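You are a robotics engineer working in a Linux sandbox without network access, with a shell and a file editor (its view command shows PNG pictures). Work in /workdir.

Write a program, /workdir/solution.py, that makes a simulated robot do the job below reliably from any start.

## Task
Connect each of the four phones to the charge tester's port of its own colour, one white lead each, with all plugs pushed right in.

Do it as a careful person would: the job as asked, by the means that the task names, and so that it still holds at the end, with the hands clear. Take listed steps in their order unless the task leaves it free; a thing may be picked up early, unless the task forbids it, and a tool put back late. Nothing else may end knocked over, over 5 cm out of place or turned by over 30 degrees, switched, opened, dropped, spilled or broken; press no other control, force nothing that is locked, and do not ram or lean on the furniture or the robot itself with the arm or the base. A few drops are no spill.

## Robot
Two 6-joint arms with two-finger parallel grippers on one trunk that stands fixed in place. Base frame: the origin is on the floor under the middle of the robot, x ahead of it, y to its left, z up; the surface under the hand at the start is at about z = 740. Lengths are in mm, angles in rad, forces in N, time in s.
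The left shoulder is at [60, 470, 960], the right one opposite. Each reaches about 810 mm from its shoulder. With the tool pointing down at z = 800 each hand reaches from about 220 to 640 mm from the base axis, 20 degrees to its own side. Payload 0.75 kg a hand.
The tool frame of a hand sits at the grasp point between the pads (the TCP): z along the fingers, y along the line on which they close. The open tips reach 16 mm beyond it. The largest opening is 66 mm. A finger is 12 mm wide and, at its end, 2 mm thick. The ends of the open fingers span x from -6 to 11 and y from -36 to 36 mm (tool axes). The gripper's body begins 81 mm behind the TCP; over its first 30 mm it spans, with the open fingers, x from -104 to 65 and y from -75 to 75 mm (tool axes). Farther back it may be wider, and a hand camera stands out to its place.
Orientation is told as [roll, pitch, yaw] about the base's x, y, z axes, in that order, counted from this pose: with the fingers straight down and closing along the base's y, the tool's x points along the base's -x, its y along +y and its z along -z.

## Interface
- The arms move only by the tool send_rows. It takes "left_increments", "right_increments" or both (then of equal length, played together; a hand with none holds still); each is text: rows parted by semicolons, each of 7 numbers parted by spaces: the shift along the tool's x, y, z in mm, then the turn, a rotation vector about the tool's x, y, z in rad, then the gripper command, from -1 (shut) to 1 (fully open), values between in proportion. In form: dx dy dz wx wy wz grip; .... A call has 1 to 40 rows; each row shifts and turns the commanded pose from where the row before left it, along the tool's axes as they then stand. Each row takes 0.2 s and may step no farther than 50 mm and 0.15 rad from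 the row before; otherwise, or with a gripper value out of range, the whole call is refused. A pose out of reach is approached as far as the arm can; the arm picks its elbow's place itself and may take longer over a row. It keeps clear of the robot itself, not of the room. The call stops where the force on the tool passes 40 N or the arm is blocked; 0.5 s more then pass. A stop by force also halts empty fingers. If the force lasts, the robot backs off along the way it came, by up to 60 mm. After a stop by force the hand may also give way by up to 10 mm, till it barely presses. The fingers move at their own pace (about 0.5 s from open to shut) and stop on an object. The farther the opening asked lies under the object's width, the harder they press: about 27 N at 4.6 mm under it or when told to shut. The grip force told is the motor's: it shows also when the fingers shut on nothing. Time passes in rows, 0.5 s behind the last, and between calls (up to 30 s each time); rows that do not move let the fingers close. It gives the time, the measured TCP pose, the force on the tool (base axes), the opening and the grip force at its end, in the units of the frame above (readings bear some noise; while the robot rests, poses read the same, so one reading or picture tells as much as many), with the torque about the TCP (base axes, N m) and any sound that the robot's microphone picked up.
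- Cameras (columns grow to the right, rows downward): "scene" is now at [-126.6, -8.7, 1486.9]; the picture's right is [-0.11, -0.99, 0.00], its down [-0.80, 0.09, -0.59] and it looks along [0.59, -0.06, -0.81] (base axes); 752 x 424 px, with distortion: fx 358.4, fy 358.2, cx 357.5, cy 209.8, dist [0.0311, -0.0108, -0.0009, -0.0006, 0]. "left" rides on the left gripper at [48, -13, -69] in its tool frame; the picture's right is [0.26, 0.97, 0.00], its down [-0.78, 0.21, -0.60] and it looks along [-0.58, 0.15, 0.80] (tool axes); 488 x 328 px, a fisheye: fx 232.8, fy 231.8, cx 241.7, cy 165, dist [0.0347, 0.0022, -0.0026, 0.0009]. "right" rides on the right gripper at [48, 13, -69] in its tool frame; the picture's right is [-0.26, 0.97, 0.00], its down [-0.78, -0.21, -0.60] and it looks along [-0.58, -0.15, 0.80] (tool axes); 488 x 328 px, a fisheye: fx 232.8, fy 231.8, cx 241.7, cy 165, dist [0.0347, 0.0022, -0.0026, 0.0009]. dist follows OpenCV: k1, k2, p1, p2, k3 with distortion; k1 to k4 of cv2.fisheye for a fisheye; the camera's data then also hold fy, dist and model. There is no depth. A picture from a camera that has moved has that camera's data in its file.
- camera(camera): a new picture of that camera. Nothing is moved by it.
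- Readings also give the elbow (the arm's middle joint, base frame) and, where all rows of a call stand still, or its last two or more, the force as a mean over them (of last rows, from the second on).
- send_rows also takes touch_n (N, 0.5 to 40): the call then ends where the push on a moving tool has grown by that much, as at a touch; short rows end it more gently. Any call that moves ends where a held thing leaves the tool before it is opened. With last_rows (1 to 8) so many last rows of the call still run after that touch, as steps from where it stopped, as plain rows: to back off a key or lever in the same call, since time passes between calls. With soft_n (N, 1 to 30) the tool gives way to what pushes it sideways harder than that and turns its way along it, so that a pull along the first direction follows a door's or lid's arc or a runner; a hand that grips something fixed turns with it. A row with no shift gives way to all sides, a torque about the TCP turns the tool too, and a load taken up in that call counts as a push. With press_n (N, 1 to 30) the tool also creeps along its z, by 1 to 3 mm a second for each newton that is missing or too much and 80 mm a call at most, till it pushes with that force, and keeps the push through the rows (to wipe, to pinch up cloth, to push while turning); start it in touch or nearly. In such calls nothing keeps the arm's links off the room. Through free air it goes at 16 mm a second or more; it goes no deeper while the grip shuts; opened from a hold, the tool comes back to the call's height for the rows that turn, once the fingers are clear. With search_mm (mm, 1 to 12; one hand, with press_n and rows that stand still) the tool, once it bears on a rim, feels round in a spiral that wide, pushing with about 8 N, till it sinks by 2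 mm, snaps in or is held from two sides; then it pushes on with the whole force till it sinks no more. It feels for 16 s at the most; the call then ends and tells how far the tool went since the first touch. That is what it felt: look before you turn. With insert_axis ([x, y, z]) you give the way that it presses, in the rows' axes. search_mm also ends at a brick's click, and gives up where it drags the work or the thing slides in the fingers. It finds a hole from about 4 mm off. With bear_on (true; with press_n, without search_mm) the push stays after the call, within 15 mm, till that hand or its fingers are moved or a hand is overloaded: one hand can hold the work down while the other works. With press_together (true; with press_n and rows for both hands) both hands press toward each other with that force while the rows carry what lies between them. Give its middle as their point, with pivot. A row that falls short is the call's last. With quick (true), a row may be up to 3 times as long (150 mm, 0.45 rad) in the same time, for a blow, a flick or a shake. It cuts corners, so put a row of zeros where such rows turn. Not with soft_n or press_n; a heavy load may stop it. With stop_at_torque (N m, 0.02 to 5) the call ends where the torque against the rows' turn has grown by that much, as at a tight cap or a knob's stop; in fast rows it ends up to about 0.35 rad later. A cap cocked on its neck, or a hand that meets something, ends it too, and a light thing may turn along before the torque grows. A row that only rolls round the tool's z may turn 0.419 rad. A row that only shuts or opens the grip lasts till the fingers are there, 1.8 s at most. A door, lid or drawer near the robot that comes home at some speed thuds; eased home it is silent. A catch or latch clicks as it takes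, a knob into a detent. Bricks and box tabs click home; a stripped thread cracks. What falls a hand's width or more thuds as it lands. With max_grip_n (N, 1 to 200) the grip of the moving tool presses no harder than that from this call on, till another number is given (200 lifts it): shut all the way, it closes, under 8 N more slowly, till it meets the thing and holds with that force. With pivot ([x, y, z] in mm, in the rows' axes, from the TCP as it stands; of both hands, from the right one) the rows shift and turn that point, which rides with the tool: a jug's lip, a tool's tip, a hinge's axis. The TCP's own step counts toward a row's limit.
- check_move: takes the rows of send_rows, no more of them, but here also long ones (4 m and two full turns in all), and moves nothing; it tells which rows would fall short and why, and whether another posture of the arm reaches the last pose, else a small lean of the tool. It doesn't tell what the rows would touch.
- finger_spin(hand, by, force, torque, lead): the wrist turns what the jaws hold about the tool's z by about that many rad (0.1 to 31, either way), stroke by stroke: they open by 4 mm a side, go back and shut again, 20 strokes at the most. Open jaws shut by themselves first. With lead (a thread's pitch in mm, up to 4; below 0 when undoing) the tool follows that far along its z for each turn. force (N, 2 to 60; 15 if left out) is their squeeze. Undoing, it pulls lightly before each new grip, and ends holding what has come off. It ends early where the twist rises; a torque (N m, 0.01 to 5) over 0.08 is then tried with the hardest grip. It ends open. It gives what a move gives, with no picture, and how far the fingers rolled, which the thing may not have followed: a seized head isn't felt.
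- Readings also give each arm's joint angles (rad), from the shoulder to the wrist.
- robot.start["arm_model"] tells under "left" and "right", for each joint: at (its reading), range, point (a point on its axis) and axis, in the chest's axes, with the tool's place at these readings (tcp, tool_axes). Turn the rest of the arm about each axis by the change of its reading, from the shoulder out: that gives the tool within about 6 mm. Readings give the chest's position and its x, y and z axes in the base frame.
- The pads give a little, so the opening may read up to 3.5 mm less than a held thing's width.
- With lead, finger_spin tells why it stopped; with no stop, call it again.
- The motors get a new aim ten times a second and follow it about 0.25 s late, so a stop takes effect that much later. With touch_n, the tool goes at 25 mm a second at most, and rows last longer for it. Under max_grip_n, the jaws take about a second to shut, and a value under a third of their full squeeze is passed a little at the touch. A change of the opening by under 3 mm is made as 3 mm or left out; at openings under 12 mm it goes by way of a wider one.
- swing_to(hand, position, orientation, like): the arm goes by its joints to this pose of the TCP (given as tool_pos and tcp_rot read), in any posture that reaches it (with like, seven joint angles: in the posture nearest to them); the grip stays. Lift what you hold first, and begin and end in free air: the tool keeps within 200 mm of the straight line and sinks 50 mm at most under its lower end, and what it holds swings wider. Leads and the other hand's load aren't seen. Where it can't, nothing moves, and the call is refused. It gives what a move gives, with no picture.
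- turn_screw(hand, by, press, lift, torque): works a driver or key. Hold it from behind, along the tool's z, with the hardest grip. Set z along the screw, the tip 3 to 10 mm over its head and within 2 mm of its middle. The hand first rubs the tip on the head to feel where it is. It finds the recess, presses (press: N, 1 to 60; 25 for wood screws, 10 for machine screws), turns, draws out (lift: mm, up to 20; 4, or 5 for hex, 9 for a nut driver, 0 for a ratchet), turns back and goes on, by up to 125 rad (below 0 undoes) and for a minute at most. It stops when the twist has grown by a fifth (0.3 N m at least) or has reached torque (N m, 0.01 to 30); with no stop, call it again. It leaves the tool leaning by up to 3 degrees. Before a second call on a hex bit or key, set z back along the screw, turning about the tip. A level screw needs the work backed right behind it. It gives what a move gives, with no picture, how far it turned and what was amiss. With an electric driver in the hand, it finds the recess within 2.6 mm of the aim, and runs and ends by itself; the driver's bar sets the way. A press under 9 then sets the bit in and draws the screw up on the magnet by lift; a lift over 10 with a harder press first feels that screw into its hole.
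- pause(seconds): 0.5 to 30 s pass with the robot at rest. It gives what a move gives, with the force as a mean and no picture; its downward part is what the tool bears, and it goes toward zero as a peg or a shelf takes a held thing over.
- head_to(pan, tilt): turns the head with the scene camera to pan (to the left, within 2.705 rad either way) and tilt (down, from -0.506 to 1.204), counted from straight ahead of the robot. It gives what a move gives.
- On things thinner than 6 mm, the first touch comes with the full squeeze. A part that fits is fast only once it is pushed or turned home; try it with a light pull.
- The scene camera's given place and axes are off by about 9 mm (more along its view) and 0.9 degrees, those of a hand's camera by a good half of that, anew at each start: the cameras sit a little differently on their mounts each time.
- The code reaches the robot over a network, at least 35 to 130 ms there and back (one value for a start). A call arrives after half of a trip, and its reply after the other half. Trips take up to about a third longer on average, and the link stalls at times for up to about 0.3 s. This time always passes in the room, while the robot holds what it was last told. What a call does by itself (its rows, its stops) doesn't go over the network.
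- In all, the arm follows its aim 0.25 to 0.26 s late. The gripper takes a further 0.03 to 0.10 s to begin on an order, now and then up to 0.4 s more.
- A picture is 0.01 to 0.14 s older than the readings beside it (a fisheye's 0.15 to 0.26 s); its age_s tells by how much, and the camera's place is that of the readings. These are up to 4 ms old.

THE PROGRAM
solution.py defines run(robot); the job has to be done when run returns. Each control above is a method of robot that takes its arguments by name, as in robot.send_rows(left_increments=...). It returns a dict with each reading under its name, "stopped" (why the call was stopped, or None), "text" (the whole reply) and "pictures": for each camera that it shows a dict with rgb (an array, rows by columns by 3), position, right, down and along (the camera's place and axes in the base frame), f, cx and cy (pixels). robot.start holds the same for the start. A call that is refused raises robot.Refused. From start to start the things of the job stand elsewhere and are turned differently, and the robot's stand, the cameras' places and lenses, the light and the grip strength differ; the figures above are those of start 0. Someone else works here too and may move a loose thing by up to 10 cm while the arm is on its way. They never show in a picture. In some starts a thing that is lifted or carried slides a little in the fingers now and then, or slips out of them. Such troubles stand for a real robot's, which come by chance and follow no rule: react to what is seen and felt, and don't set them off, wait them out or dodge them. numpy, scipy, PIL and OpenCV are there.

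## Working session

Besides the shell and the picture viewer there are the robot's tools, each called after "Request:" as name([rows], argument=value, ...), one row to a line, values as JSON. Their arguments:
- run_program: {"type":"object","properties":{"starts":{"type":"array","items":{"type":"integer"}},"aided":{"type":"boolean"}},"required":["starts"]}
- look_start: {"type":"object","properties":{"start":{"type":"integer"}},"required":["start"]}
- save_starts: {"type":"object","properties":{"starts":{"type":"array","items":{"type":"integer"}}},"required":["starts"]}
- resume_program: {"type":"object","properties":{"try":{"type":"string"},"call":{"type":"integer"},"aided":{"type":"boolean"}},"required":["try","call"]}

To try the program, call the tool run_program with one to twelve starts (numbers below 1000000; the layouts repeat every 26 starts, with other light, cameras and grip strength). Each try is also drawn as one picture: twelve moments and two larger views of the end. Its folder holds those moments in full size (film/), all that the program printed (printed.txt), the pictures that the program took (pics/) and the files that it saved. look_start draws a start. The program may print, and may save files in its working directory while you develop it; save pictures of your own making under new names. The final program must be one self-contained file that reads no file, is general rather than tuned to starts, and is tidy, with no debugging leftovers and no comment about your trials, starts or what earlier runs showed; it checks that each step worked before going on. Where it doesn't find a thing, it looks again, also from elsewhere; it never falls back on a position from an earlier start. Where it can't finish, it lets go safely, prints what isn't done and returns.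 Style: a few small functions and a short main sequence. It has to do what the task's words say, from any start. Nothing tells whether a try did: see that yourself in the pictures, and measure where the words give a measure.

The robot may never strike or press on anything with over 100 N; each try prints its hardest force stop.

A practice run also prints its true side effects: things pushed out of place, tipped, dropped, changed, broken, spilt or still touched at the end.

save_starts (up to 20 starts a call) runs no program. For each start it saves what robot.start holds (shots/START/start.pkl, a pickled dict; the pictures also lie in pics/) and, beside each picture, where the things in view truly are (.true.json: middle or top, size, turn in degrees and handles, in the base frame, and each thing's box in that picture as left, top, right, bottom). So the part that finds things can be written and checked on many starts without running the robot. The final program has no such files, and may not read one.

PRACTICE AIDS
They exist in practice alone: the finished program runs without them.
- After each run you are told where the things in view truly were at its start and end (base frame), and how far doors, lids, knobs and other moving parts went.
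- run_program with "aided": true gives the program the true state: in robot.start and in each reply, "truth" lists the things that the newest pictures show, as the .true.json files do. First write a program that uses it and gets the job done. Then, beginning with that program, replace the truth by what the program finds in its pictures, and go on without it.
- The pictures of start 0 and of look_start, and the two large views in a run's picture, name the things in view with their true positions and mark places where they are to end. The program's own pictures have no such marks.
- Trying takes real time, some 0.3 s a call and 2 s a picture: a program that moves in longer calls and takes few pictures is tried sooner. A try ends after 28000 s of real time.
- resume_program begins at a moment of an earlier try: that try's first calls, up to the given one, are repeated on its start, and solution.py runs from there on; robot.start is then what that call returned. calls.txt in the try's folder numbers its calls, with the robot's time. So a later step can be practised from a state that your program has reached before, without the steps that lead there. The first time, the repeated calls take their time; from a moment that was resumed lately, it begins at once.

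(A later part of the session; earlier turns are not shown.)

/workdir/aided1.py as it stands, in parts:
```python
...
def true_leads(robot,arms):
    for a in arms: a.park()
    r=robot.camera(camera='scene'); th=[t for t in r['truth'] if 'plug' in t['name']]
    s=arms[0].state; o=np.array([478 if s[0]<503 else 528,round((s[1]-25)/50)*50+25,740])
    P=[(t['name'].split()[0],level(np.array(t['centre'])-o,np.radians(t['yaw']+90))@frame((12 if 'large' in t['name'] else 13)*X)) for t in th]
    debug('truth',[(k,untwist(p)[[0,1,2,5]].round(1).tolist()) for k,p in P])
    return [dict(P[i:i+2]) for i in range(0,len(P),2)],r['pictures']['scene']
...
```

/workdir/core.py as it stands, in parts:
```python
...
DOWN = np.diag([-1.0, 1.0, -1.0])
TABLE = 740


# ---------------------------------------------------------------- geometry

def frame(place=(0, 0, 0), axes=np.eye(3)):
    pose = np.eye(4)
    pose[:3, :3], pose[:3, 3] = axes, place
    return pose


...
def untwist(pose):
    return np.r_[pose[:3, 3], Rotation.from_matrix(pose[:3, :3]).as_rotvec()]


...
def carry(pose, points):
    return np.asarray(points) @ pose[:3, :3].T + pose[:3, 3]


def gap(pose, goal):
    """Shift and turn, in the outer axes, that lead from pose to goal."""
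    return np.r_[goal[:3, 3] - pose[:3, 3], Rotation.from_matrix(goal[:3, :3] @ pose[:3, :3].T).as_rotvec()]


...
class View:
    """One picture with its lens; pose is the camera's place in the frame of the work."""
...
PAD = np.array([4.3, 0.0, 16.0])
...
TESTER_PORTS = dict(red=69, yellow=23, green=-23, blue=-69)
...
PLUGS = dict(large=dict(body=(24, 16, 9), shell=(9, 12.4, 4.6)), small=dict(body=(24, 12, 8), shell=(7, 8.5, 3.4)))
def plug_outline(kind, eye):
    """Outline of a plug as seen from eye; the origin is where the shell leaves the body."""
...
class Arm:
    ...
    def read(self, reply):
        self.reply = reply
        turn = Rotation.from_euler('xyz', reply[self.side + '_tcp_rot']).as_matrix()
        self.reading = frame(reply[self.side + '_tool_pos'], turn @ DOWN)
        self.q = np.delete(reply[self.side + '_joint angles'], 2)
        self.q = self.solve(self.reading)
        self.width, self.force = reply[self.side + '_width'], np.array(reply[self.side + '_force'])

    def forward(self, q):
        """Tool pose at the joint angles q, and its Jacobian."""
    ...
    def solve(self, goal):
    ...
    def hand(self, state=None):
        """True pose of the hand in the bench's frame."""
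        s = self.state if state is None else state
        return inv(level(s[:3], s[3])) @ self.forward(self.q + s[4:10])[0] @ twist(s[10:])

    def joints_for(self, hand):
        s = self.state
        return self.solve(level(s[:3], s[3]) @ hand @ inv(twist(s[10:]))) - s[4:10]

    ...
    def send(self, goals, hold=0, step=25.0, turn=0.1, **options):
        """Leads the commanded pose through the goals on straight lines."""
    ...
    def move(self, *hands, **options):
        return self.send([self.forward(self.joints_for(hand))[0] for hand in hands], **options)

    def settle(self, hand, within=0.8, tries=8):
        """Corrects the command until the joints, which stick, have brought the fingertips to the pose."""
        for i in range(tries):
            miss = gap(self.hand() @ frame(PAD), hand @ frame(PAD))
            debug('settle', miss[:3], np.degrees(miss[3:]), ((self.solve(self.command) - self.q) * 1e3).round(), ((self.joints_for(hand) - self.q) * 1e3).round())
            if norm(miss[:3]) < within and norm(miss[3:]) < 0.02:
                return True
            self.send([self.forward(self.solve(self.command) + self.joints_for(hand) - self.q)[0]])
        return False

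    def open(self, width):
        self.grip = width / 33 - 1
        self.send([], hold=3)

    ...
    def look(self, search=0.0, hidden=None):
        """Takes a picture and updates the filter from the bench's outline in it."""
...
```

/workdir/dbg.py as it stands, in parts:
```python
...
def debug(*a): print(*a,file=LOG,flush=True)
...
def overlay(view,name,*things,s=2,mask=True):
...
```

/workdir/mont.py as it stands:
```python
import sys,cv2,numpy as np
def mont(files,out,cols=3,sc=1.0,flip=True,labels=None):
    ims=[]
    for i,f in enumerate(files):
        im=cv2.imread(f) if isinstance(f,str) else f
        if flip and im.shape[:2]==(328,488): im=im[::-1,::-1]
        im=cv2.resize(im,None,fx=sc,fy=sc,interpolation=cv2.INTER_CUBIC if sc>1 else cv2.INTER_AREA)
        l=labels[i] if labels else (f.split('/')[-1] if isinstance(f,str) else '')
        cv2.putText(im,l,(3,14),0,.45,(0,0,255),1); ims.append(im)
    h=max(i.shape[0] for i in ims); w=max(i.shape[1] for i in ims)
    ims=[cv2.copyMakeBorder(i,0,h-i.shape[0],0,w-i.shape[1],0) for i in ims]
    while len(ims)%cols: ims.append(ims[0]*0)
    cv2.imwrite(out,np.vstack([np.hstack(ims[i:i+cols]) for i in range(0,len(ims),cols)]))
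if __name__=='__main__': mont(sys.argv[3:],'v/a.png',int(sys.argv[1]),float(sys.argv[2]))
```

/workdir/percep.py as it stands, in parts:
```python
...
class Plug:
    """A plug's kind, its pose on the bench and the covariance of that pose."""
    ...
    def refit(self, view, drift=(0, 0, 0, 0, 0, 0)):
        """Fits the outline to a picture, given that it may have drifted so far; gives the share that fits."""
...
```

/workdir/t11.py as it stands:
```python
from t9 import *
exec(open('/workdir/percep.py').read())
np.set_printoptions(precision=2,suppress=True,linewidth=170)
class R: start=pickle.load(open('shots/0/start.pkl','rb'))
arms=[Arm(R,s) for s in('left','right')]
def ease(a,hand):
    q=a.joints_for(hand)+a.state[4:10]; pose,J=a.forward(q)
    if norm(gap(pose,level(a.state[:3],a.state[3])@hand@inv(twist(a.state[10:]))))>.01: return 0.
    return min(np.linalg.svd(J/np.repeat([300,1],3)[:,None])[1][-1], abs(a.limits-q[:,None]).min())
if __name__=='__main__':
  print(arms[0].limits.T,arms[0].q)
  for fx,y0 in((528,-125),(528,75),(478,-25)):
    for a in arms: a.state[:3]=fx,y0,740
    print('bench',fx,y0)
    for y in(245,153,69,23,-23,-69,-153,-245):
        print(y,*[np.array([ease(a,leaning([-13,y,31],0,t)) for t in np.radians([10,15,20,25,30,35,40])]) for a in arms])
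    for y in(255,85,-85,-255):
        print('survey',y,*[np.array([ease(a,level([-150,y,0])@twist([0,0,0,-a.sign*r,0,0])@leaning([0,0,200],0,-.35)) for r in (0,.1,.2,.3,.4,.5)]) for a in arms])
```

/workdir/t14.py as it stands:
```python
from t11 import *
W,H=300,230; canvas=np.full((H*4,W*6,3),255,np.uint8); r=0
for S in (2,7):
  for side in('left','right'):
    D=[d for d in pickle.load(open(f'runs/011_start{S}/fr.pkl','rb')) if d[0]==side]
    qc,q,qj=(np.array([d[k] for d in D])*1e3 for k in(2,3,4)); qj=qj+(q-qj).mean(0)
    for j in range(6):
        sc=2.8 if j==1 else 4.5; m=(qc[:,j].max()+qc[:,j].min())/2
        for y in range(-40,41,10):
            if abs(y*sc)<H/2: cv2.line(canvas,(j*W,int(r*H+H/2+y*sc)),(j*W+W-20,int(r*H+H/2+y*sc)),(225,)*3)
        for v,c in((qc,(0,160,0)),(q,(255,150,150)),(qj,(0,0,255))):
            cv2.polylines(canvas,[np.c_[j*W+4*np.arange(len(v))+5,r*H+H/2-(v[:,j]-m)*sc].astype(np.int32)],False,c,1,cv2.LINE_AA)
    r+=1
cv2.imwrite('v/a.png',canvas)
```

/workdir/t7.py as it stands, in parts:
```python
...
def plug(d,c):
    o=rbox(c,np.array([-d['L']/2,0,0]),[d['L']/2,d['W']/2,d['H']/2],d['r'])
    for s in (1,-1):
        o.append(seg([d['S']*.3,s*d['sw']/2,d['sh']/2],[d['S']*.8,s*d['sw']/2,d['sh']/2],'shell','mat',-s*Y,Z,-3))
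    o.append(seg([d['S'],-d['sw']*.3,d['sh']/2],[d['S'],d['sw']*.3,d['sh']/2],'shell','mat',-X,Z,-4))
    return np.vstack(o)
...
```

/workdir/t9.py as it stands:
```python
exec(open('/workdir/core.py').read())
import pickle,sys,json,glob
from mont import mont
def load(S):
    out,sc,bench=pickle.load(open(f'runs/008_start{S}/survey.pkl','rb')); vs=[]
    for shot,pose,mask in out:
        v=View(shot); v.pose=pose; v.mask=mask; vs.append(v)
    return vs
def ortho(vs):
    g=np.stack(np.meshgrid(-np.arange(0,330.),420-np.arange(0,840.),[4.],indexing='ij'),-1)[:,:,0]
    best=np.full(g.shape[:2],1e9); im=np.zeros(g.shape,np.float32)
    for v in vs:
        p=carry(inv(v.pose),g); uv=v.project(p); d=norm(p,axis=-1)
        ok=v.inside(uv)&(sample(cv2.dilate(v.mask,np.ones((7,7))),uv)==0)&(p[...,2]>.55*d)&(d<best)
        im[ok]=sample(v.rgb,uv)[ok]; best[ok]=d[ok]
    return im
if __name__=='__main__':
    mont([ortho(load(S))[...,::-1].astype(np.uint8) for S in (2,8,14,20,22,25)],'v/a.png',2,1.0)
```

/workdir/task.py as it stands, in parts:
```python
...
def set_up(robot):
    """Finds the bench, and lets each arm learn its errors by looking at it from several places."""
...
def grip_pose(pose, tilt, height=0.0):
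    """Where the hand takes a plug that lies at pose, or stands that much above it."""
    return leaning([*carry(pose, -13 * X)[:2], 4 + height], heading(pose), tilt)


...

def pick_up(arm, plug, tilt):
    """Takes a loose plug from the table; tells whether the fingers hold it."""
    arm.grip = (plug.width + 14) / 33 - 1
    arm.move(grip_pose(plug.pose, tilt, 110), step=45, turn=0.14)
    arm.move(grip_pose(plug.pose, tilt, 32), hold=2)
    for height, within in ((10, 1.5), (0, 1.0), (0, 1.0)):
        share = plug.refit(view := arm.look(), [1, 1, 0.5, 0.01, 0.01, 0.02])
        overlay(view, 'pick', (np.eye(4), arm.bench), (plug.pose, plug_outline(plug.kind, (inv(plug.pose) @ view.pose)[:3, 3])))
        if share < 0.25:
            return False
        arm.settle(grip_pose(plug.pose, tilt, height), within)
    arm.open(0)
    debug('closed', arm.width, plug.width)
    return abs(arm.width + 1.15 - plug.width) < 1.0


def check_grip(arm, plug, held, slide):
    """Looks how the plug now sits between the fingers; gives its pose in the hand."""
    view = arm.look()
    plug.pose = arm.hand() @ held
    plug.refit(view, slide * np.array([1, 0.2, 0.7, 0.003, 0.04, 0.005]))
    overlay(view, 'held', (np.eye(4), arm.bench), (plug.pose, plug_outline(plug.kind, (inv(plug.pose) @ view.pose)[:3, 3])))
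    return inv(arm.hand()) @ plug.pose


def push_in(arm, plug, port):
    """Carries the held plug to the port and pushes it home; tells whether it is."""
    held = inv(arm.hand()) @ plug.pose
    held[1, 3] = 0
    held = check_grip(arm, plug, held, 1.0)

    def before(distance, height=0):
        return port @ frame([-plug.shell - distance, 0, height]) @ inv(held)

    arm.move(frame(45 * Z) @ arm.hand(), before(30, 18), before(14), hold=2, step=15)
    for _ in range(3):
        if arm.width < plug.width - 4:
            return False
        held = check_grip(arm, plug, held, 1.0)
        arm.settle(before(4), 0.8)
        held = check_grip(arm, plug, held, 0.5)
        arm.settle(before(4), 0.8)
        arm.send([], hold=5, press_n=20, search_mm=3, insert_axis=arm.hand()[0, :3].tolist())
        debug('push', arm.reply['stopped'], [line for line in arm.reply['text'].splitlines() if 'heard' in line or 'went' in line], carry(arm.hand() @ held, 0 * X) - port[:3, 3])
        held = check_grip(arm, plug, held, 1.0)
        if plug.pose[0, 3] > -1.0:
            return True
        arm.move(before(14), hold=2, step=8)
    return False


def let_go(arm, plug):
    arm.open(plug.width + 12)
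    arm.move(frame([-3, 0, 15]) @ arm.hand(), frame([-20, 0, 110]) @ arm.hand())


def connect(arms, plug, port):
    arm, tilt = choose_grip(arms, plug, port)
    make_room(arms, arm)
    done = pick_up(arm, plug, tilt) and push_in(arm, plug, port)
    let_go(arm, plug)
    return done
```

Request:
run_program(starts=[2,7])

```text
start 2: the program ran to its end; ended at 128 s after 140 calls; force stops 0; side effects: none; picture: runs/011_start2/film.png
truly, at the start (base frame, mm): charging lead middle [259.0, 77.0, 741.0]; small plug middle [347.0, 144.0, 744.0], turned -79.0 degrees; large plug middle [366.0, 46.0, 745.0], turned -80.0 degrees; charging lead middle [361.0, 27.0, 742.0]; small plug middle [472.0, 40.0, 744.0], turned -110.0 degrees; large plug middle [439.0, -54.0, 744.0], turned -110.0 degrees; charging lead middle [341.0, -175.0, 742.0]; small plug middle [394.0, -272.0, 744.0], turned -125.0 degrees; large plug middle [452.0, -190.0, 744.0], turned -125.0 degrees; charging lead middle [335.0, -353.0, 742.0]; small plug middle [417.0, -428.0, 744.0], turned -106.0 degrees; large plug middle [445.0, -332.0, 744.0], turned -106.0 degrees; green phone middle [596.0, 28.0, 769.0], turned -90.0 degrees; red phone middle [596.0, 120.0, 769.0], turned -90.0 degrees; yellow phone middle [596.0, -278.0, 769.0], turned -90.0 degrees; blue phone middle [596.0, -370.0, 769.0], turned -90.0 degrees
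truly, at the end (base frame, mm): charging lead middle [259.0, 77.0, 741.0]; small plug middle [347.0, 144.0, 744.0], turned -79.0 degrees; large plug middle [366.0, 46.0, 745.0], turned -80.0 degrees; charging lead middle [361.0, 27.0, 742.0]; small plug middle [472.0, 40.0, 744.0], turned -110.0 degrees; large plug middle [439.0, -54.0, 744.0], turned -110.0 degrees; charging lead middle [341.0, -175.0, 742.0]; small plug middle [394.0, -272.0, 744.0], turned -125.0 degrees; large plug middle [452.0, -190.0, 744.0], turned -125.0 degrees; charging lead middle [335.0, -353.0, 742.0]; small plug middle [417.0, -428.0, 744.0], turned -106.0 degrees; large plug middle [445.0, -332.0, 744.0], turned -106.0 degrees; coin motor middle [376.0, -517.0, 753.0], turned -90.0 degrees; grilled earpiece middle [376.0, -559.0, 753.0], turned -90.0 degrees; phone main board middle [458.0, -535.0, 753.0], turned -90.0 degrees; blue phone middle [596.0, -370.0, 769.0], turned -90.0 degrees

start 7: the program ran to its end; ended at 118 s after 140 calls; force stops 0; side effects: none; picture: runs/011_start7/film.png
truly, at the start (base frame, mm): charging lead middle [351.0, 281.0, 742.0]; small plug middle [452.0, 327.0, 744.0], turned -92.0 degrees; large plug middle [449.0, 227.0, 744.0], turned -92.0 degrees; charging lead middle [303.0, 96.0, 742.0]; small plug middle [404.0, 141.0, 744.0], turned -93.0 degrees; large plug middle [401.0, 41.0, 744.0], turned -93.0 degrees; charging lead middle [320.0, -32.0, 742.0]; small plug middle [397.0, -112.0, 744.0], turned -110.0 degrees; large plug middle [431.0, -18.0, 744.0], turned -110.0 degrees; charging lead middle [351.0, -210.0, 742.0]; small plug middle [426.0, -291.0, 744.0], turned -111.0 degrees; large plug middle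 [462.0, -198.0, 744.0], turned -111.0 degrees; yellow phone middle [596.0, -128.0, 769.0], turned -90.0 degrees; green phone middle [596.0, 178.0, 769.0], turned -90.0 degrees; blue phone middle [596.0, -220.0, 769.0], turned -90.0 degrees; coin motor middle [376.0, -367.0, 753.0], turned -90.0 degrees
truly, at the end (base frame, mm): charging lead middle [351.0, 281.0, 742.0]; small plug middle [452.0, 327.0, 744.0], turned -92.0 degrees; large plug middle [449.0, 227.0, 744.0], turned -92.0 degrees; charging lead middle [303.0, 96.0, 742.0]; small plug middle [404.0, 141.0, 744.0], turned -93.0 degrees; large plug middle [401.0, 41.0, 744.0], turned -93.0 degrees; charging lead middle [320.0, -32.0, 742.0]; small plug middle [397.0, -112.0, 744.0], turned -110.0 degrees; large plug middle [431.0, -18.0, 744.0], turned -110.0 degrees; charging lead middle [351.0, -210.0, 742.0]; small plug middle [426.0, -291.0, 744.0], turned -111.0 degrees; large plug middle [462.0, -198.0, 744.0], turned -111.0 degrees; coin motor middle [376.0, -367.0, 753.0], turned -90.0 degrees; grilled earpiece middle [376.0, -409.0, 753.0], turned -90.0 degrees; headphone module middle [376.0, -451.0, 753.0], turned -90.0 degrees; phone main board middle [458.0, -385.0, 753.0], turned -90.0 degrees
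```

```bash
cd /workdir; python t14.py
```

```text
(no output)
```

View /workdir/v/a.png

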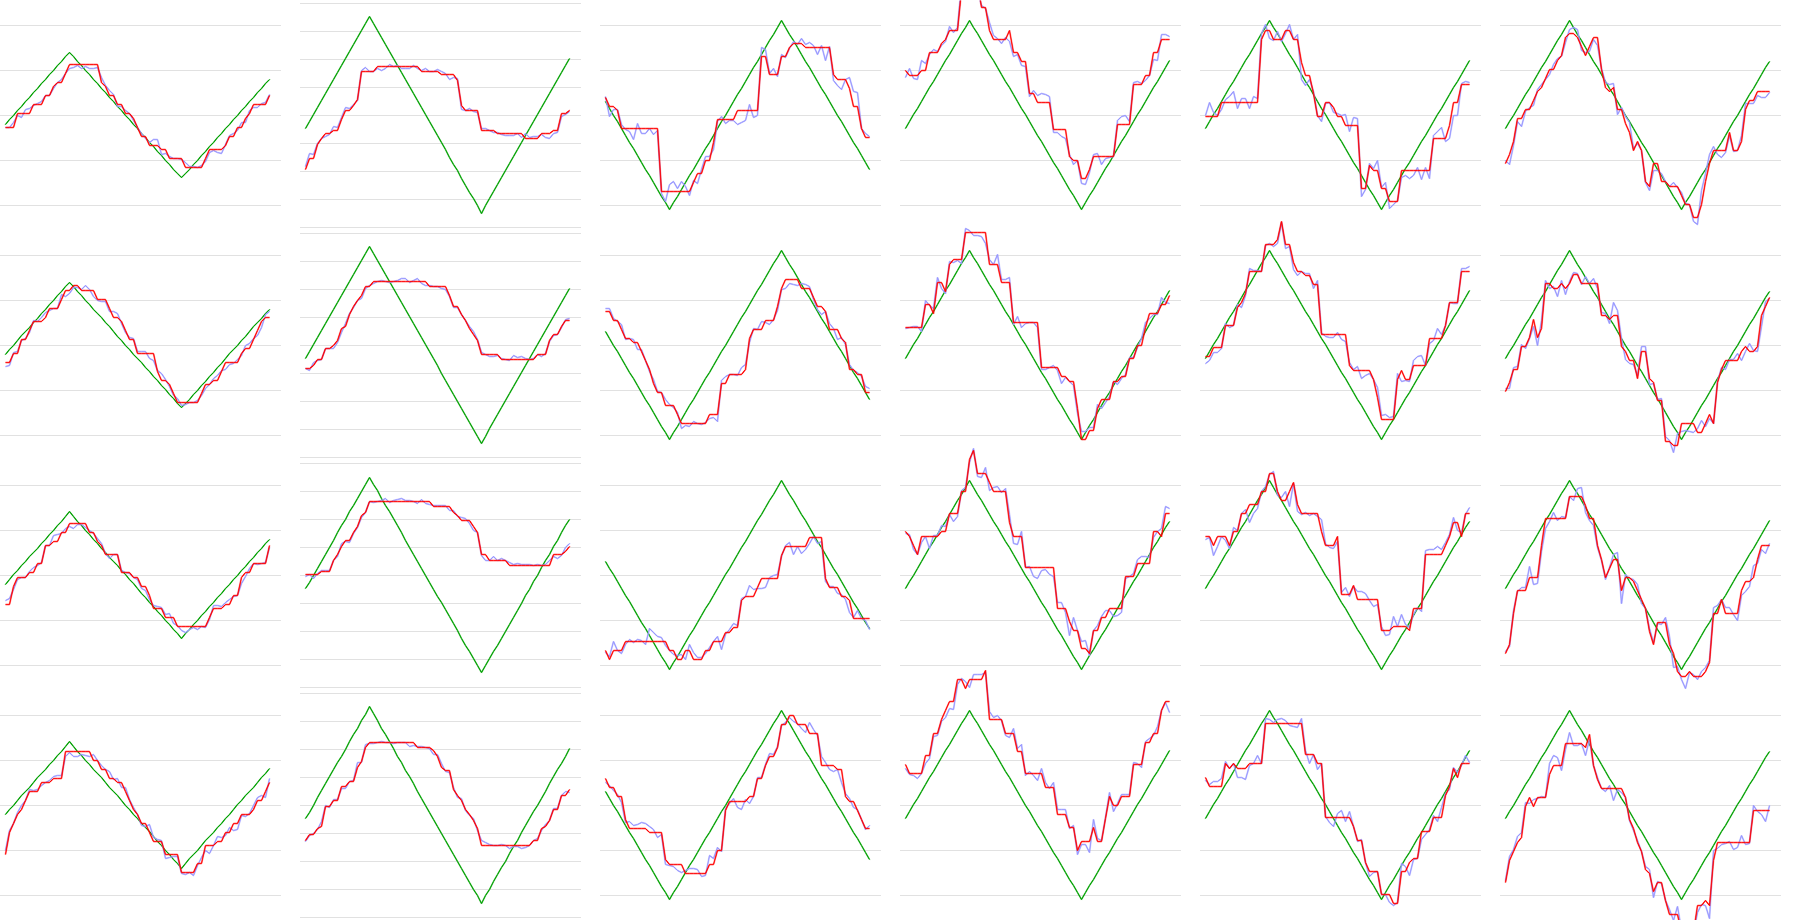

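```bash
cd /workdir; cat > t15.py <<'E'
from t11 import *
A={a.side:a for a in arms}
W,H=300,230; canvas=np.full((H*4,W*6,3),255,np.uint8); r=0
for S in (2,7):
  for side in('left','right'):
    D=[d for d in pickle.load(open(f'runs/011_start{S}/fr.pkl','rb')) if d[0]==side]; a=A[side]
    P0=a.forward(D[0][2])[0]
    qj=np.array([d[4] for d in D]); qj=qj+(np.array([d[3] for d in D])-qj).mean(0)
    qc,q,qj=(np.array([gap(P0,a.forward(x)[0]) for x in v])*[1,1,1,1e3,1e3,1e3] for v in([d[2] for d in D],[d[3] for d in D],qj))
    print(np.std(q-qj,axis=0))
    for j in range(6):
        sc=7 if j<3 else 2; m=(qc[:,j].max()+qc[:,j].min())/2
        for y in (range(-40,41,5) if j<3 else range(-40,41,10)):
            if abs(y*sc)<H/2: cv2.line(canvas,(j*W,int(r*H+H/2+y*sc)),(j*W+W-20,int(r*H+H/2+y*sc)),(225,)*3)
        for v,c in((qc,(0,160,0)),(q,(255,100,100)),(qj,(0,0,255))):
            cv2.polylines(canvas,[np.c_[j*W+4*np.arange(len(v))+5,r*H+H/2-(v[:,j]-m)*sc].astype(np.int32)],False,c,1,cv2.LINE_AA)
    r+=1
cv2.imwrite('v/a.png',canvas)
E
python t15.py; for s in 2 14; do grep -E "^push|^grip|=== step" runs/009_start$s/dbg.txt | sed -E 's/stopped in row 5 \((left|right) hand\): //; s/the commanded pose is now the measured one/SYNC/; s/it sank and bears again, or is held from two sides/SANK/; s/the (left|right) tool went since the first touch//; s/  */ /g' | awk '/=== step/{printf "\n%s %s:",$4,$5; next} {printf " | %s",$0}' | cut -c1-330; done
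```

```text
[0.28 0.38 0.45 1.3  0.98 1.11]
[0.24 0.32 0.35 0.85 0.93 0.98]
[0.28 0.33 0.37 0.96 1.08 1.12]
[0.29 0.34 0.36 0.92 1.06 1.07]

green small: | grip left 0.53 0.21 | push None [': [0.6, -1.1, 4.1]'] [-5.05 -4.95 1.37] | push None [': [0.4, -0.7, 3.1]'] [-4.41 -5.06 1.51] | push None [] [52.36 -4.78 34.59]
green large: | grip right 0.29 0.25 | push SANK; SYNC [': [11.1, -0.5, 1.7]', 'heard: snap'] [ 1.61 0.02 -0.2 ]
blue large: | grip right 0.21 0.25 | push None [': [0.9, -0.4, 0.1]'] [-8.11 4.47 8.85] | push None [': [1.0, 3.0, -0.7]'] [-7.61 8.4 -3.35] | push SANK; SYNC [': [4.9, 0.1, 0.9]'] [-0.8 0.24 -1.95]
blue large: | grip right 0.29 0.25 | push None [': [0.3, -1.9, 0.8]'] [-8.26 2.8 7.64] | push None [': [0.5, 0.8, -2.9]'] [-8. 4.1 1.64] | push None [': [0.2, 1.7, -1.9]'] [-7.96 4.11 5.45]
blue large: | grip right 0.29 0.25 | push SANK; SYNC [': [8.2, 0.0, -0.3]', 'heard: snap'] [ 1.35 0.1 -0.64]
blue small: | grip right 0.29 0.25 | push None [': [0.9, -0.3, 1.3]'] [-4.84 0.56 5.51] | push None [': [0.8, -0.4, 0.3]'] [-5.2 -0.22 5.41] | push SANK; SYNC [': [6.2, 0.2, 0.0]', 'heard: snap'] [ 1.15 0.62 -1.48]
yellow large: | grip right 0.29 0.25 | push SANK; SYNC [': [10.5, -3.3, 1.7]', 'heard: snap'] [ 1.21 0.35 -0.88]
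yellow small: | grip right 0.29 0.25 | push None [': [75.5, 8.3, 12.8]'] [70.14 10.77 21.07]
red large: | grip right 0.41 0.24
red large: | grip right 0.41 0.24
red large: | grip right 0.41 0.24 | push SANK; SYNC [': [8.2, 0.4, 0.6]', 'heard: snap'] [ 0.42 0.52 -0.4 ]
red small: | grip left 0.29 0.25
red small: | grip left 0.29 0.25 | push SANK; SYNC [': [7.1, 1.4, 3.7]', 'heard: snap'] [0.46 0.23 6.65]

green large: | grip right 0.45 0.23 | push the force on the tool passed its limit at 40 N (the readings are from after the stop); SYNC [': [6.5, -0.6, -2.5]'] [-2.9 0.73 -3.42] | push None [': [2.8, 0.0, -4.0]'] [-6.13 6.87 -6.73] | push None [': [0.3, 2.1, -5.6]'] [-6.95 11.52 6.22]
green large: | grip right 0.49 0.24
green large: | grip right 0.49 0.24 | push SANK; SYNC [': [20.6, 1.1, 18.9]'] [ 9.02 7.23 27.89]
green small: | grip left 0.53 0.06 | push SANK; SYNC [': [7.6, 0.3, -0.6]', 'heard: snap'] [ 1.24 -0.57 -1.07]
yellow large: | grip right 0.61 0.11 | push None [': [6.2, -1.5, -2.3]'] [-1.54 1.03 -2.85]
yellow small: | grip right 0.29 0.25 | push None [': [1.2, -0.3, 0.6]'] [-4.96 2.82 5.46] | push None [': [1.1, -0.8, 0.9]'] [-4.71 2.56 -1.65] | push None [': [76.2, 1.4, 9.4]'] [73.54 3.59 20.01]
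red small: | grip left 0.29 0.25 | push None [': [1.0, 2.2, 0.2]'] [-6.06 1.49 3.65] | push None [': [4.9, 0.2, 0.9]'] [-0.94 0.15 -0.01] | push SANK; SYNC [': [9.6, -3.1, -0.9]'] [-2.18 -2.82 -5.08]
red small: | grip left 0.29 0.25 | push SANK; SYNC [': [7.6, -2.4, -4.2]'] [-1.22 -5.22 -4.62]
red large: | grip left 0.45 0.23 | push SANK; SYNC [': [15.3, -1.9, 13.4]'] [ 6.29 -6.64 21.22]
blue large: | grip right 0.29 0.25 | push None [': [2.1, -1.1, -0.1]'] [-6.43 4.84 9.35] | push None [': [2.1, 1.4, 2.0]'] [-4.69 9.17 15.51] | push None [': [7.0, 4.6, -3.8]'] [ 2.54 10.77 -7.35]
blue small: | grip right 0.29 0.25
blue small: | grip right 0.29 0.25
blue small: | grip right 0.29 0.25 | push SANK; SYNC [': [7.0, -0.6, -0.6]', 'heard: snap'] [ 1.29 1.2 -1.32]
```

View /workdir/v/a.png

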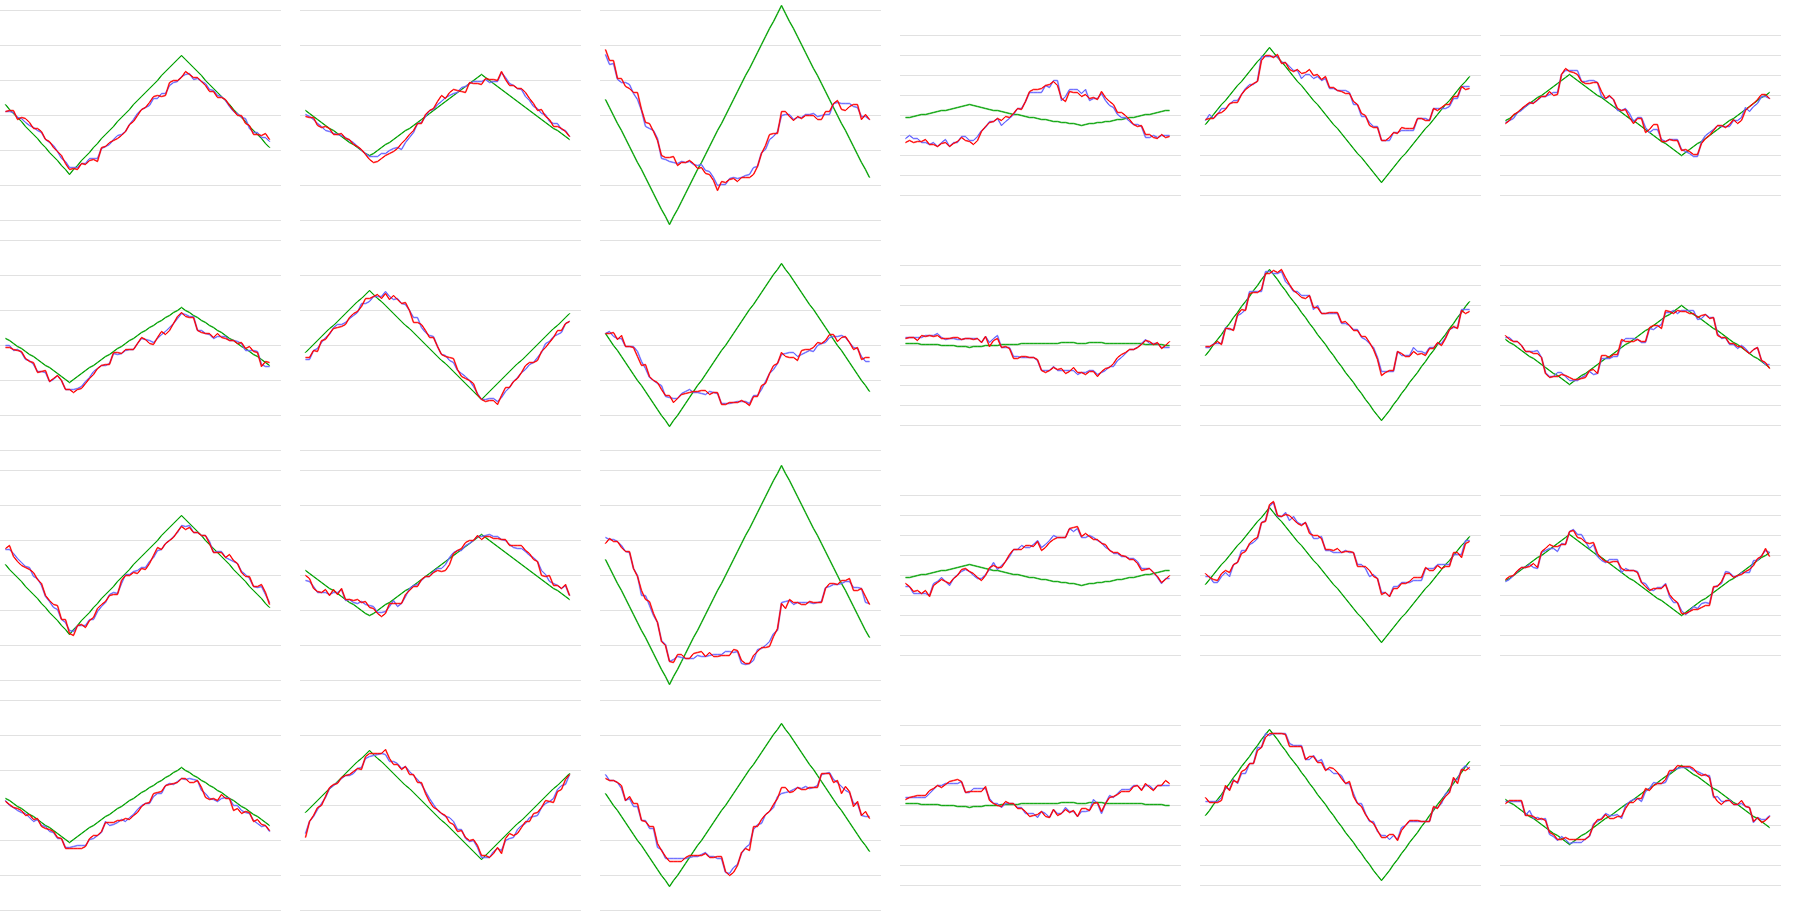

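```bash
cd /workdir; for s in 2 14; do grep -E "^closed|=== step|FAILED|NOT F|^refit" runs/009_start$s/dbg.txt | awk '/=== step/{printf "\n%s %s %s pic %s:",$3,$4,$5,$NF; n=0; next} /^refit/{if(n++<3)printf " %s",$3; next} {printf " | %s",$0}' | cut -c1-130; done
```

```text
 0.57 0.91 0.49
0 green small pic 1: | NOT FOUND 0.74 0.74 0.68 | closed 10.8 12
1 green large pic 14: 0.89 0.91 0.87 | closed 14.8 16
2 blue large pic 21: 0.89 0.79 0.83 | closed 14.8 16 | FAILED
3 blue large pic 34: 0.72 0.68 0.66 | closed 14.8 16 | FAILED
4 blue large pic 47: 0.79 0.7 0.72 | closed 14.8 16
5 blue small pic 54: 0.7 0.68 0.7 | closed 10.8 12
6 yellow large pic 67: 0.87 0.77 0.83 | closed 14.8 16
7 yellow small pic 74: 0.81 0.85 0.81 | closed 10.8 12
8 red large pic 81: | NOT FOUND 0.0 | FAILED 0.45 0.7
9 red large pic 82: 1.0 0.72 0.15 | FAILED
10 red large pic 85: | NOT FOUND 0.87 0.89 0.83 | closed 14.8 16
11 red small pic 92: 0.0 | FAILED 0.56 0.59
12 red small pic 93: 0.72 0.72 0.74 | closed 10.8 12
 0.45 0.85 0.45
0 green large pic 1: 0.87 0.87 0.74 | closed 14.9 16 | FAILED
1 green large pic 14: 0.0 | FAILED 0.4 0.81
2 green large pic 15: | NOT FOUND 0.64 0.57 0.53 | closed 14.9 16
3 green small pic 22: | NOT FOUND 0.74 0.68 0.68 | closed 10.8 12
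4 yellow large pic 29: 0.91 0.83 0.87 | closed 14.9 16
5 yellow small pic 36: 0.87 0.79 0.72 | closed 10.8 12
6 red small pic 49: 0.79 0.85 0.83 | closed 10.8 12 | FAILED
7 red small pic 62: 0.72 0.72 0.68 | closed 10.8 12
8 red large pic 69: 0.89 0.74 0.7 | closed 14.9 16
9 blue large pic 76: 0.85 0.89 0.91 | closed 14.9 16
10 blue small pic 89: | NOT FOUND 0.0 | FAILED 0.77 0.51
11 blue small pic 90: 0.0 | FAILED 0.45 0.85
12 blue small pic 91: 0.77 0.77 0.7 | closed 10.8 12
```

```bash
cd /workdir; cat > t16.py <<'E'
from t9 import *
def loads(D,k):
    out,T,done,ports=pickle.load(open(f'{D}/survey{k:02d}.pkl','rb')); vs=[]
    for shot,pose,mask in out:
        v=View(shot); v.pose=pose; v.mask=mask; vs.append(v)
    return vs,T,done,ports
if __name__=='__main__':
    import glob
    f=lambda D,i:cv2.resize(cv2.imread(glob.glob(f'{D}/o{i:03d}_*')[0]),(420,282))
    A,B='runs/009_start2','runs/009_start14'
    top=[ortho(loads(D,k)[0])[...,::-1].astype(np.uint8) for D,k in((A,0),(A,8),(A,11),(B,10))]
    bot=np.hstack([f(A,81),f(A,84),f(A,92),f(B,89)])
    cv2.imwrite('v/a.png',np.vstack([np.hstack(top[:2]),np.hstack(top[2:]),bot]))
E
python t16.py; for k in 8 11; do awk "/=== step $k /{print p; print} /^truth/{p=\$0}" runs/009_start2/dbg.txt | cut -c1-420; done;  awk "/=== step 8 /{p=1} /=== step 9/{p=0} p" runs/009_start2/dbg.txt | grep look | head
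```

```text
truth [('small', [-167.6, 272.8, 4.0, 0.3]), ('large', [-109.3, 70.5, 5.0, -0.2]), ('small', [34.9, 149.6, 40.0, 0.1]), ('large', [0.0, -23.0, 32.0, 0.0]), ('small', [67.9, -142.4, 40.0, -0.1]), ('large', [0.0, 23.0, 32.0, 0.0]), ('small', [-0.0, -245.2, 29.0, -0.0]), ('large', [-0.0, -69.6, 32.0, 0.0])]
=== step 8 red large small [ 42.5  -45.62  -1.04  -0.02  -0.09  53.22] pic 81
truth [('small', [-168.9, 276.5, 4.0, 1.1]), ('large', [0.0, 69.0, 32.0, 0.0]), ('small', [34.7, 150.9, 40.0, 0.2]), ('large', [-0.0, -23.2, 32.0, -0.0]), ('small', [67.9, -142.6, 40.0, -0.1]), ('large', [0.0, 23.0, 32.0, 0.0]), ('small', [-0.0, -245.2, 29.0, -0.0]), ('large', [-0.0, -69.6, 32.0, 0.0])]
=== step 11 red small small [ 1.    0.62  0.48 -1.48  1.12  1.4 ] pic 92
right look 0.78 254 [-0.09 -0.21  0.55  0.14  0.02 -0.  ]
left look 0.93 109 [ 0.12 -0.01  0.05 -0.   -0.   -0.01]
right look 0.83 279 [-0.37  0.49  0.12 -0.03  0.09  0.02]
right look 0.84 195 [-0.2   0.16 -0.11 -0.04  0.    0.06]
right look 0.8 91 [ 0.2  -0.06 -0.39 -0.03 -0.04 -0.04]
```

View /workdir/v/a.png

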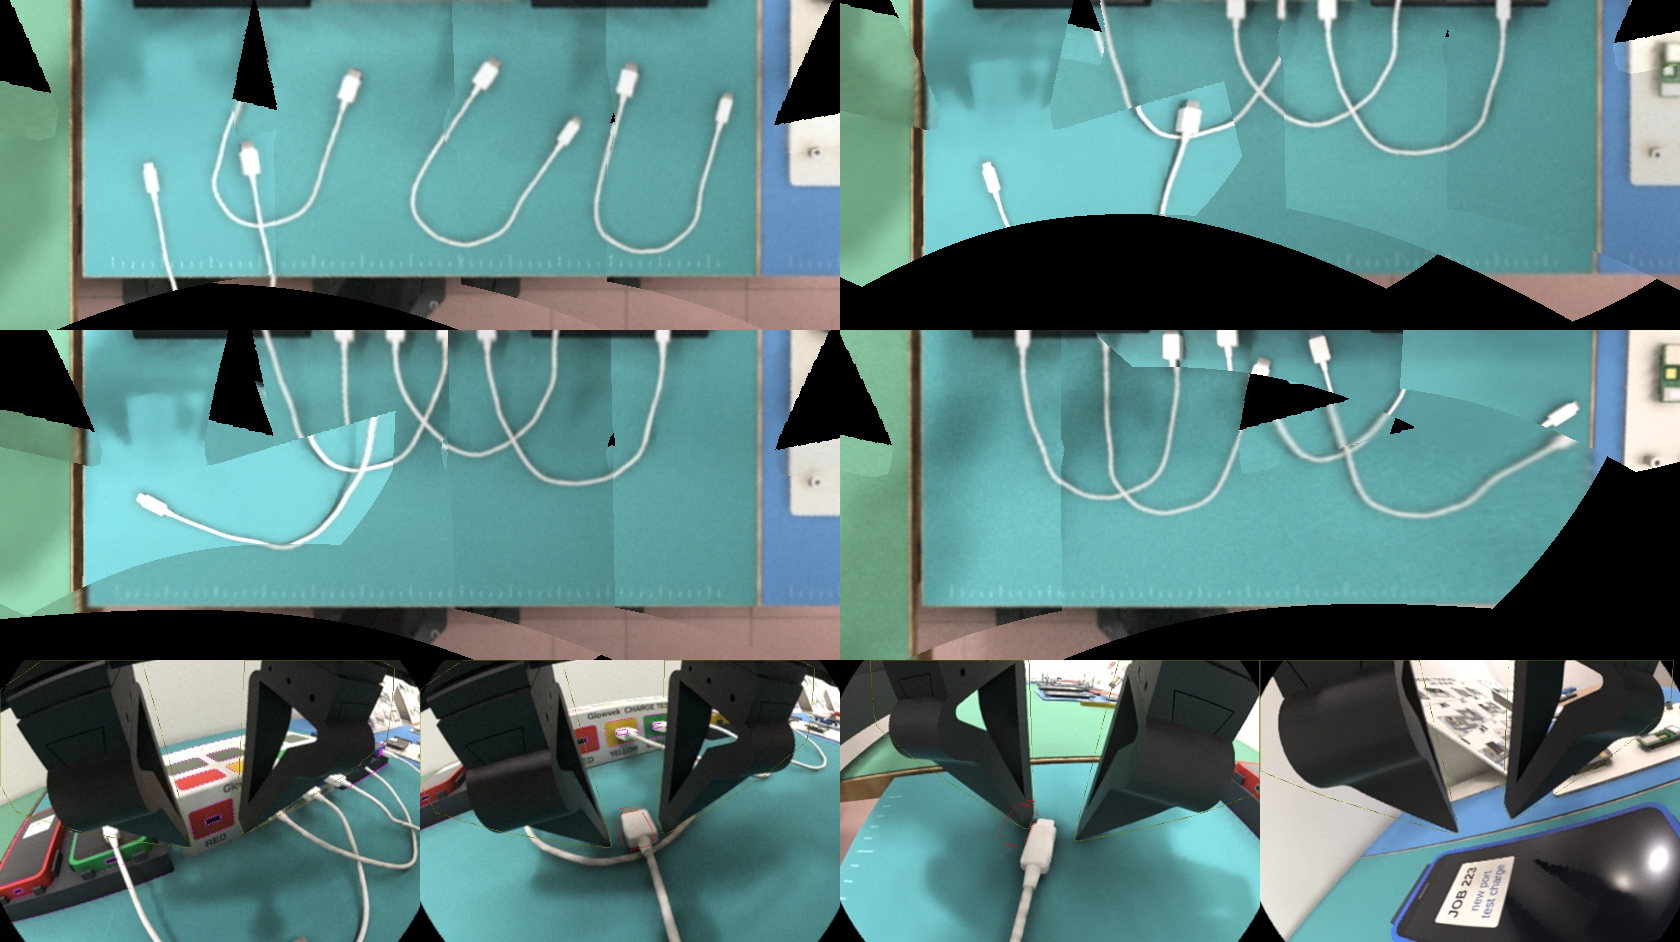

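```bash
cd /workdir; python - <<'E'
s=open('core.py').read()
a=s.index('    def settle('); b=s.index('    def open(')
s=s[:a]+'''    def steer(self, hand, point=PAD, step=4.0, hold=0):
        """Corrects the command by what is missing to the pose; gives what a point of the hand then still misses.

        The shoulder sticks far more than the other joints, so it only ever moves on and down, never back.
        """
        need = self.joints_for(hand) - self.q
        aim = self.solve(self.command)
        if need[1] < 0:
            jacobian = self.forward(self.q)[1] * np.repeat([1, 20], 3)[:, None]
            need = np.insert(np.linalg.lstsq(np.delete(jacobian, 1, 1), jacobian @ need, rcond=None)[0], 1, 0)
        elif need[1] > 0.003:
            aim[1] = max(aim[1], self.q[1] + SHOULDER_LAG)
        self.send([self.forward(aim + need)[0]], step=step, hold=hold)
        miss = gap(self.hand() @ frame(point), hand @ frame(point))
        debug('steer', miss[:3], np.degrees(miss[3:]), ((self.solve(self.command) - self.q) * 1e3).round(), (need * 1e3).round(), self.force)
        return miss[:3]

    def settle(self, hand, within, point=PAD, tries=5):
        for _ in range(tries):
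            if norm(gap(self.hand() @ frame(point), hand @ frame(point))[:3]) > within:
                self.steer(hand, point)

'''+s[b:]
s=s.replace("TABLE = 740\n","TABLE = 740\nSHOULDER_LAG = 0.009\nSTIFFNESS = np.array([200, 200, 200, 40, 40, 20]) * 1e3\n")
open('core.py','w').write(s)
s=open('task.py').read()
a=s.index('def pick_up'); b=s.index('def check_grip'); c=s.index('def push_in'); d=s.index('def let_go')
s=s[:a]+'''def pick_up(arm, plug, tilt):
    """Takes a loose plug from the table; tells whether the fingers hold it."""
    arm.grip = (plug.width + 14) / 33 - 1
    arm.move(grip_pose(plug.pose, tilt, 100), step=45, turn=0.14)
    arm.move(grip_pose(plug.pose, tilt, 25), hold=2)
    for height, within in ((11, 1.5), (0.5, 1.0)):
        share = plug.refit(view := arm.look(), [1, 1, 0.5, 0.01, 0.01, 0.02])
        overlay(view, 'pick', (np.eye(4), arm.bench), (plug.pose, plug_outline(plug.kind, (inv(plug.pose) @ view.pose)[:3, 3])))
        if share < 0.25:
            return False
        arm.steer(grip_pose(plug.pose, tilt, height), step=6, hold=1)
        arm.settle(grip_pose(plug.pose, tilt, height), within, tries=3)
    arm.open(0)
    debug('closed', arm.width, plug.width)
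    return abs(arm.width + 1.15 - plug.width) < 1.0


'''+s[b:c]+'''def push_in(arm, plug, port):
    """Carries the held plug to the port and pushes it home; tells whether it is."""
    held = inv(arm.hand()) @ plug.pose
    held[1, 3] = 0
    held = check_grip(arm, plug, held, 1.0)

    def at(depth, height=0):
        return port @ frame([depth - plug.shell, 0, height]) @ inv(held)

    def tip():
        return carry(held, plug.shell * X)

    def where():
        return carry(arm.hand(), tip()) - port[:3, 3]

    arm.move(frame(45 * Z) @ arm.hand(), step=20)
    for attempt in range(4):
        arm.move(at(-35, 22), at(-20, -2), hold=1, step=15)
        if arm.width < plug.width - 4:
            return False
        held = check_grip(arm, plug, held, 1.0)
        arm.steer(at(-11), tip())
        arm.steer(at(-5), tip(), hold=1)
        held = check_grip(arm, plug, held, 0.5)
        arm.steer(at(-2), tip())
        for _ in range(4):
            if norm(where()[1:]) > 0.6:
                arm.steer(at(-1.2), tip())
        before = where()
        arm.steer(at(3.5), tip(), step=1.5)
        first = where()
        arm.steer(at(4.5), tip(), step=1.5)
        debug('ENTER', plug.kind, before, first, where())
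        if where()[0] < 3:
            continue
        aim, q0 = arm.solve(arm.command), arm.q
        aim += arm.joints_for(frame((plug.shell - where()[0]) * X) @ arm.hand()) - arm.q
        for force in range(0, 61, 8):
            torque = arm.forward(arm.q)[1][:3].T @ X * force
            arm.send([arm.forward(aim + torque / STIFFNESS)[0]], step=3)
            snap = 'snap' in arm.reply['text']
            debug('PUSH', force, where(), np.degrees(untwist(arm.hand() @ held)[3:]), arm.force, snap, arm.reply['stopped'])
            DATA.append((arm.side, arm.solve(arm.command), arm.q, arm.force, arm.reply[arm.side + '_ft_torque']))
            if snap or arm.force[0] < -28 or arm.reply['stopped']:
                break
        arm.send([arm.forward(aim)[0]], hold=1)
        held = check_grip(arm, plug, held, 1.0)
        debug('SEAT', plug.pose[:3, 3] - port[:3, 3], snap)
        return snap
    return False


'''+s[d:]
open('task.py','w').write(s)
E
cat > solution.py <<'E'
for _f in ('core','percep','task','dbg'): exec(open(f'/workdir/{_f}.py').read())
DATA=[]
exec(open('/workdir/aided1.py').read().split('\n',1)[1].split('def run')[0])
def run(robot):
    arms,ports=set_up(robot); order=None
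    for step in range(4):
        T,shot=true_leads(robot,arms)
        if order is None:
            C=list(TESTER_PORTS)
            cost=[[sum(norm(t[k][:2,3]-ports[c,k][:2,3])**2 for k in t)+1e6*(np.sign(t['small'][1,3]-t['large'][1,3])!=np.sign(ports[c,'small'][1,3])) for c in C] for t in T]
            order=sorted(zip(range(4),[C[i] for i in linear_sum_assignment(cost)[1]]),key=lambda o:-sum(p[0,3] for p in T[o[0]].values()))
            order=[(i,c,k) for i,c in order for k in sorted(PLUGS,key=lambda k:-T[i][k][0,3])]
        i,c,k=order[step]; debug('=== step',step,c,k,'pic',NPIC[0]+1)
        if not connect(arms,Plug(k,T[i][k],[1,1,1,.05,.05,.05]),ports[c,k]): debug('FAILED')
        pickle.dump(DATA,open('data.pkl','wb'))
E
```

```text
(no output)
```

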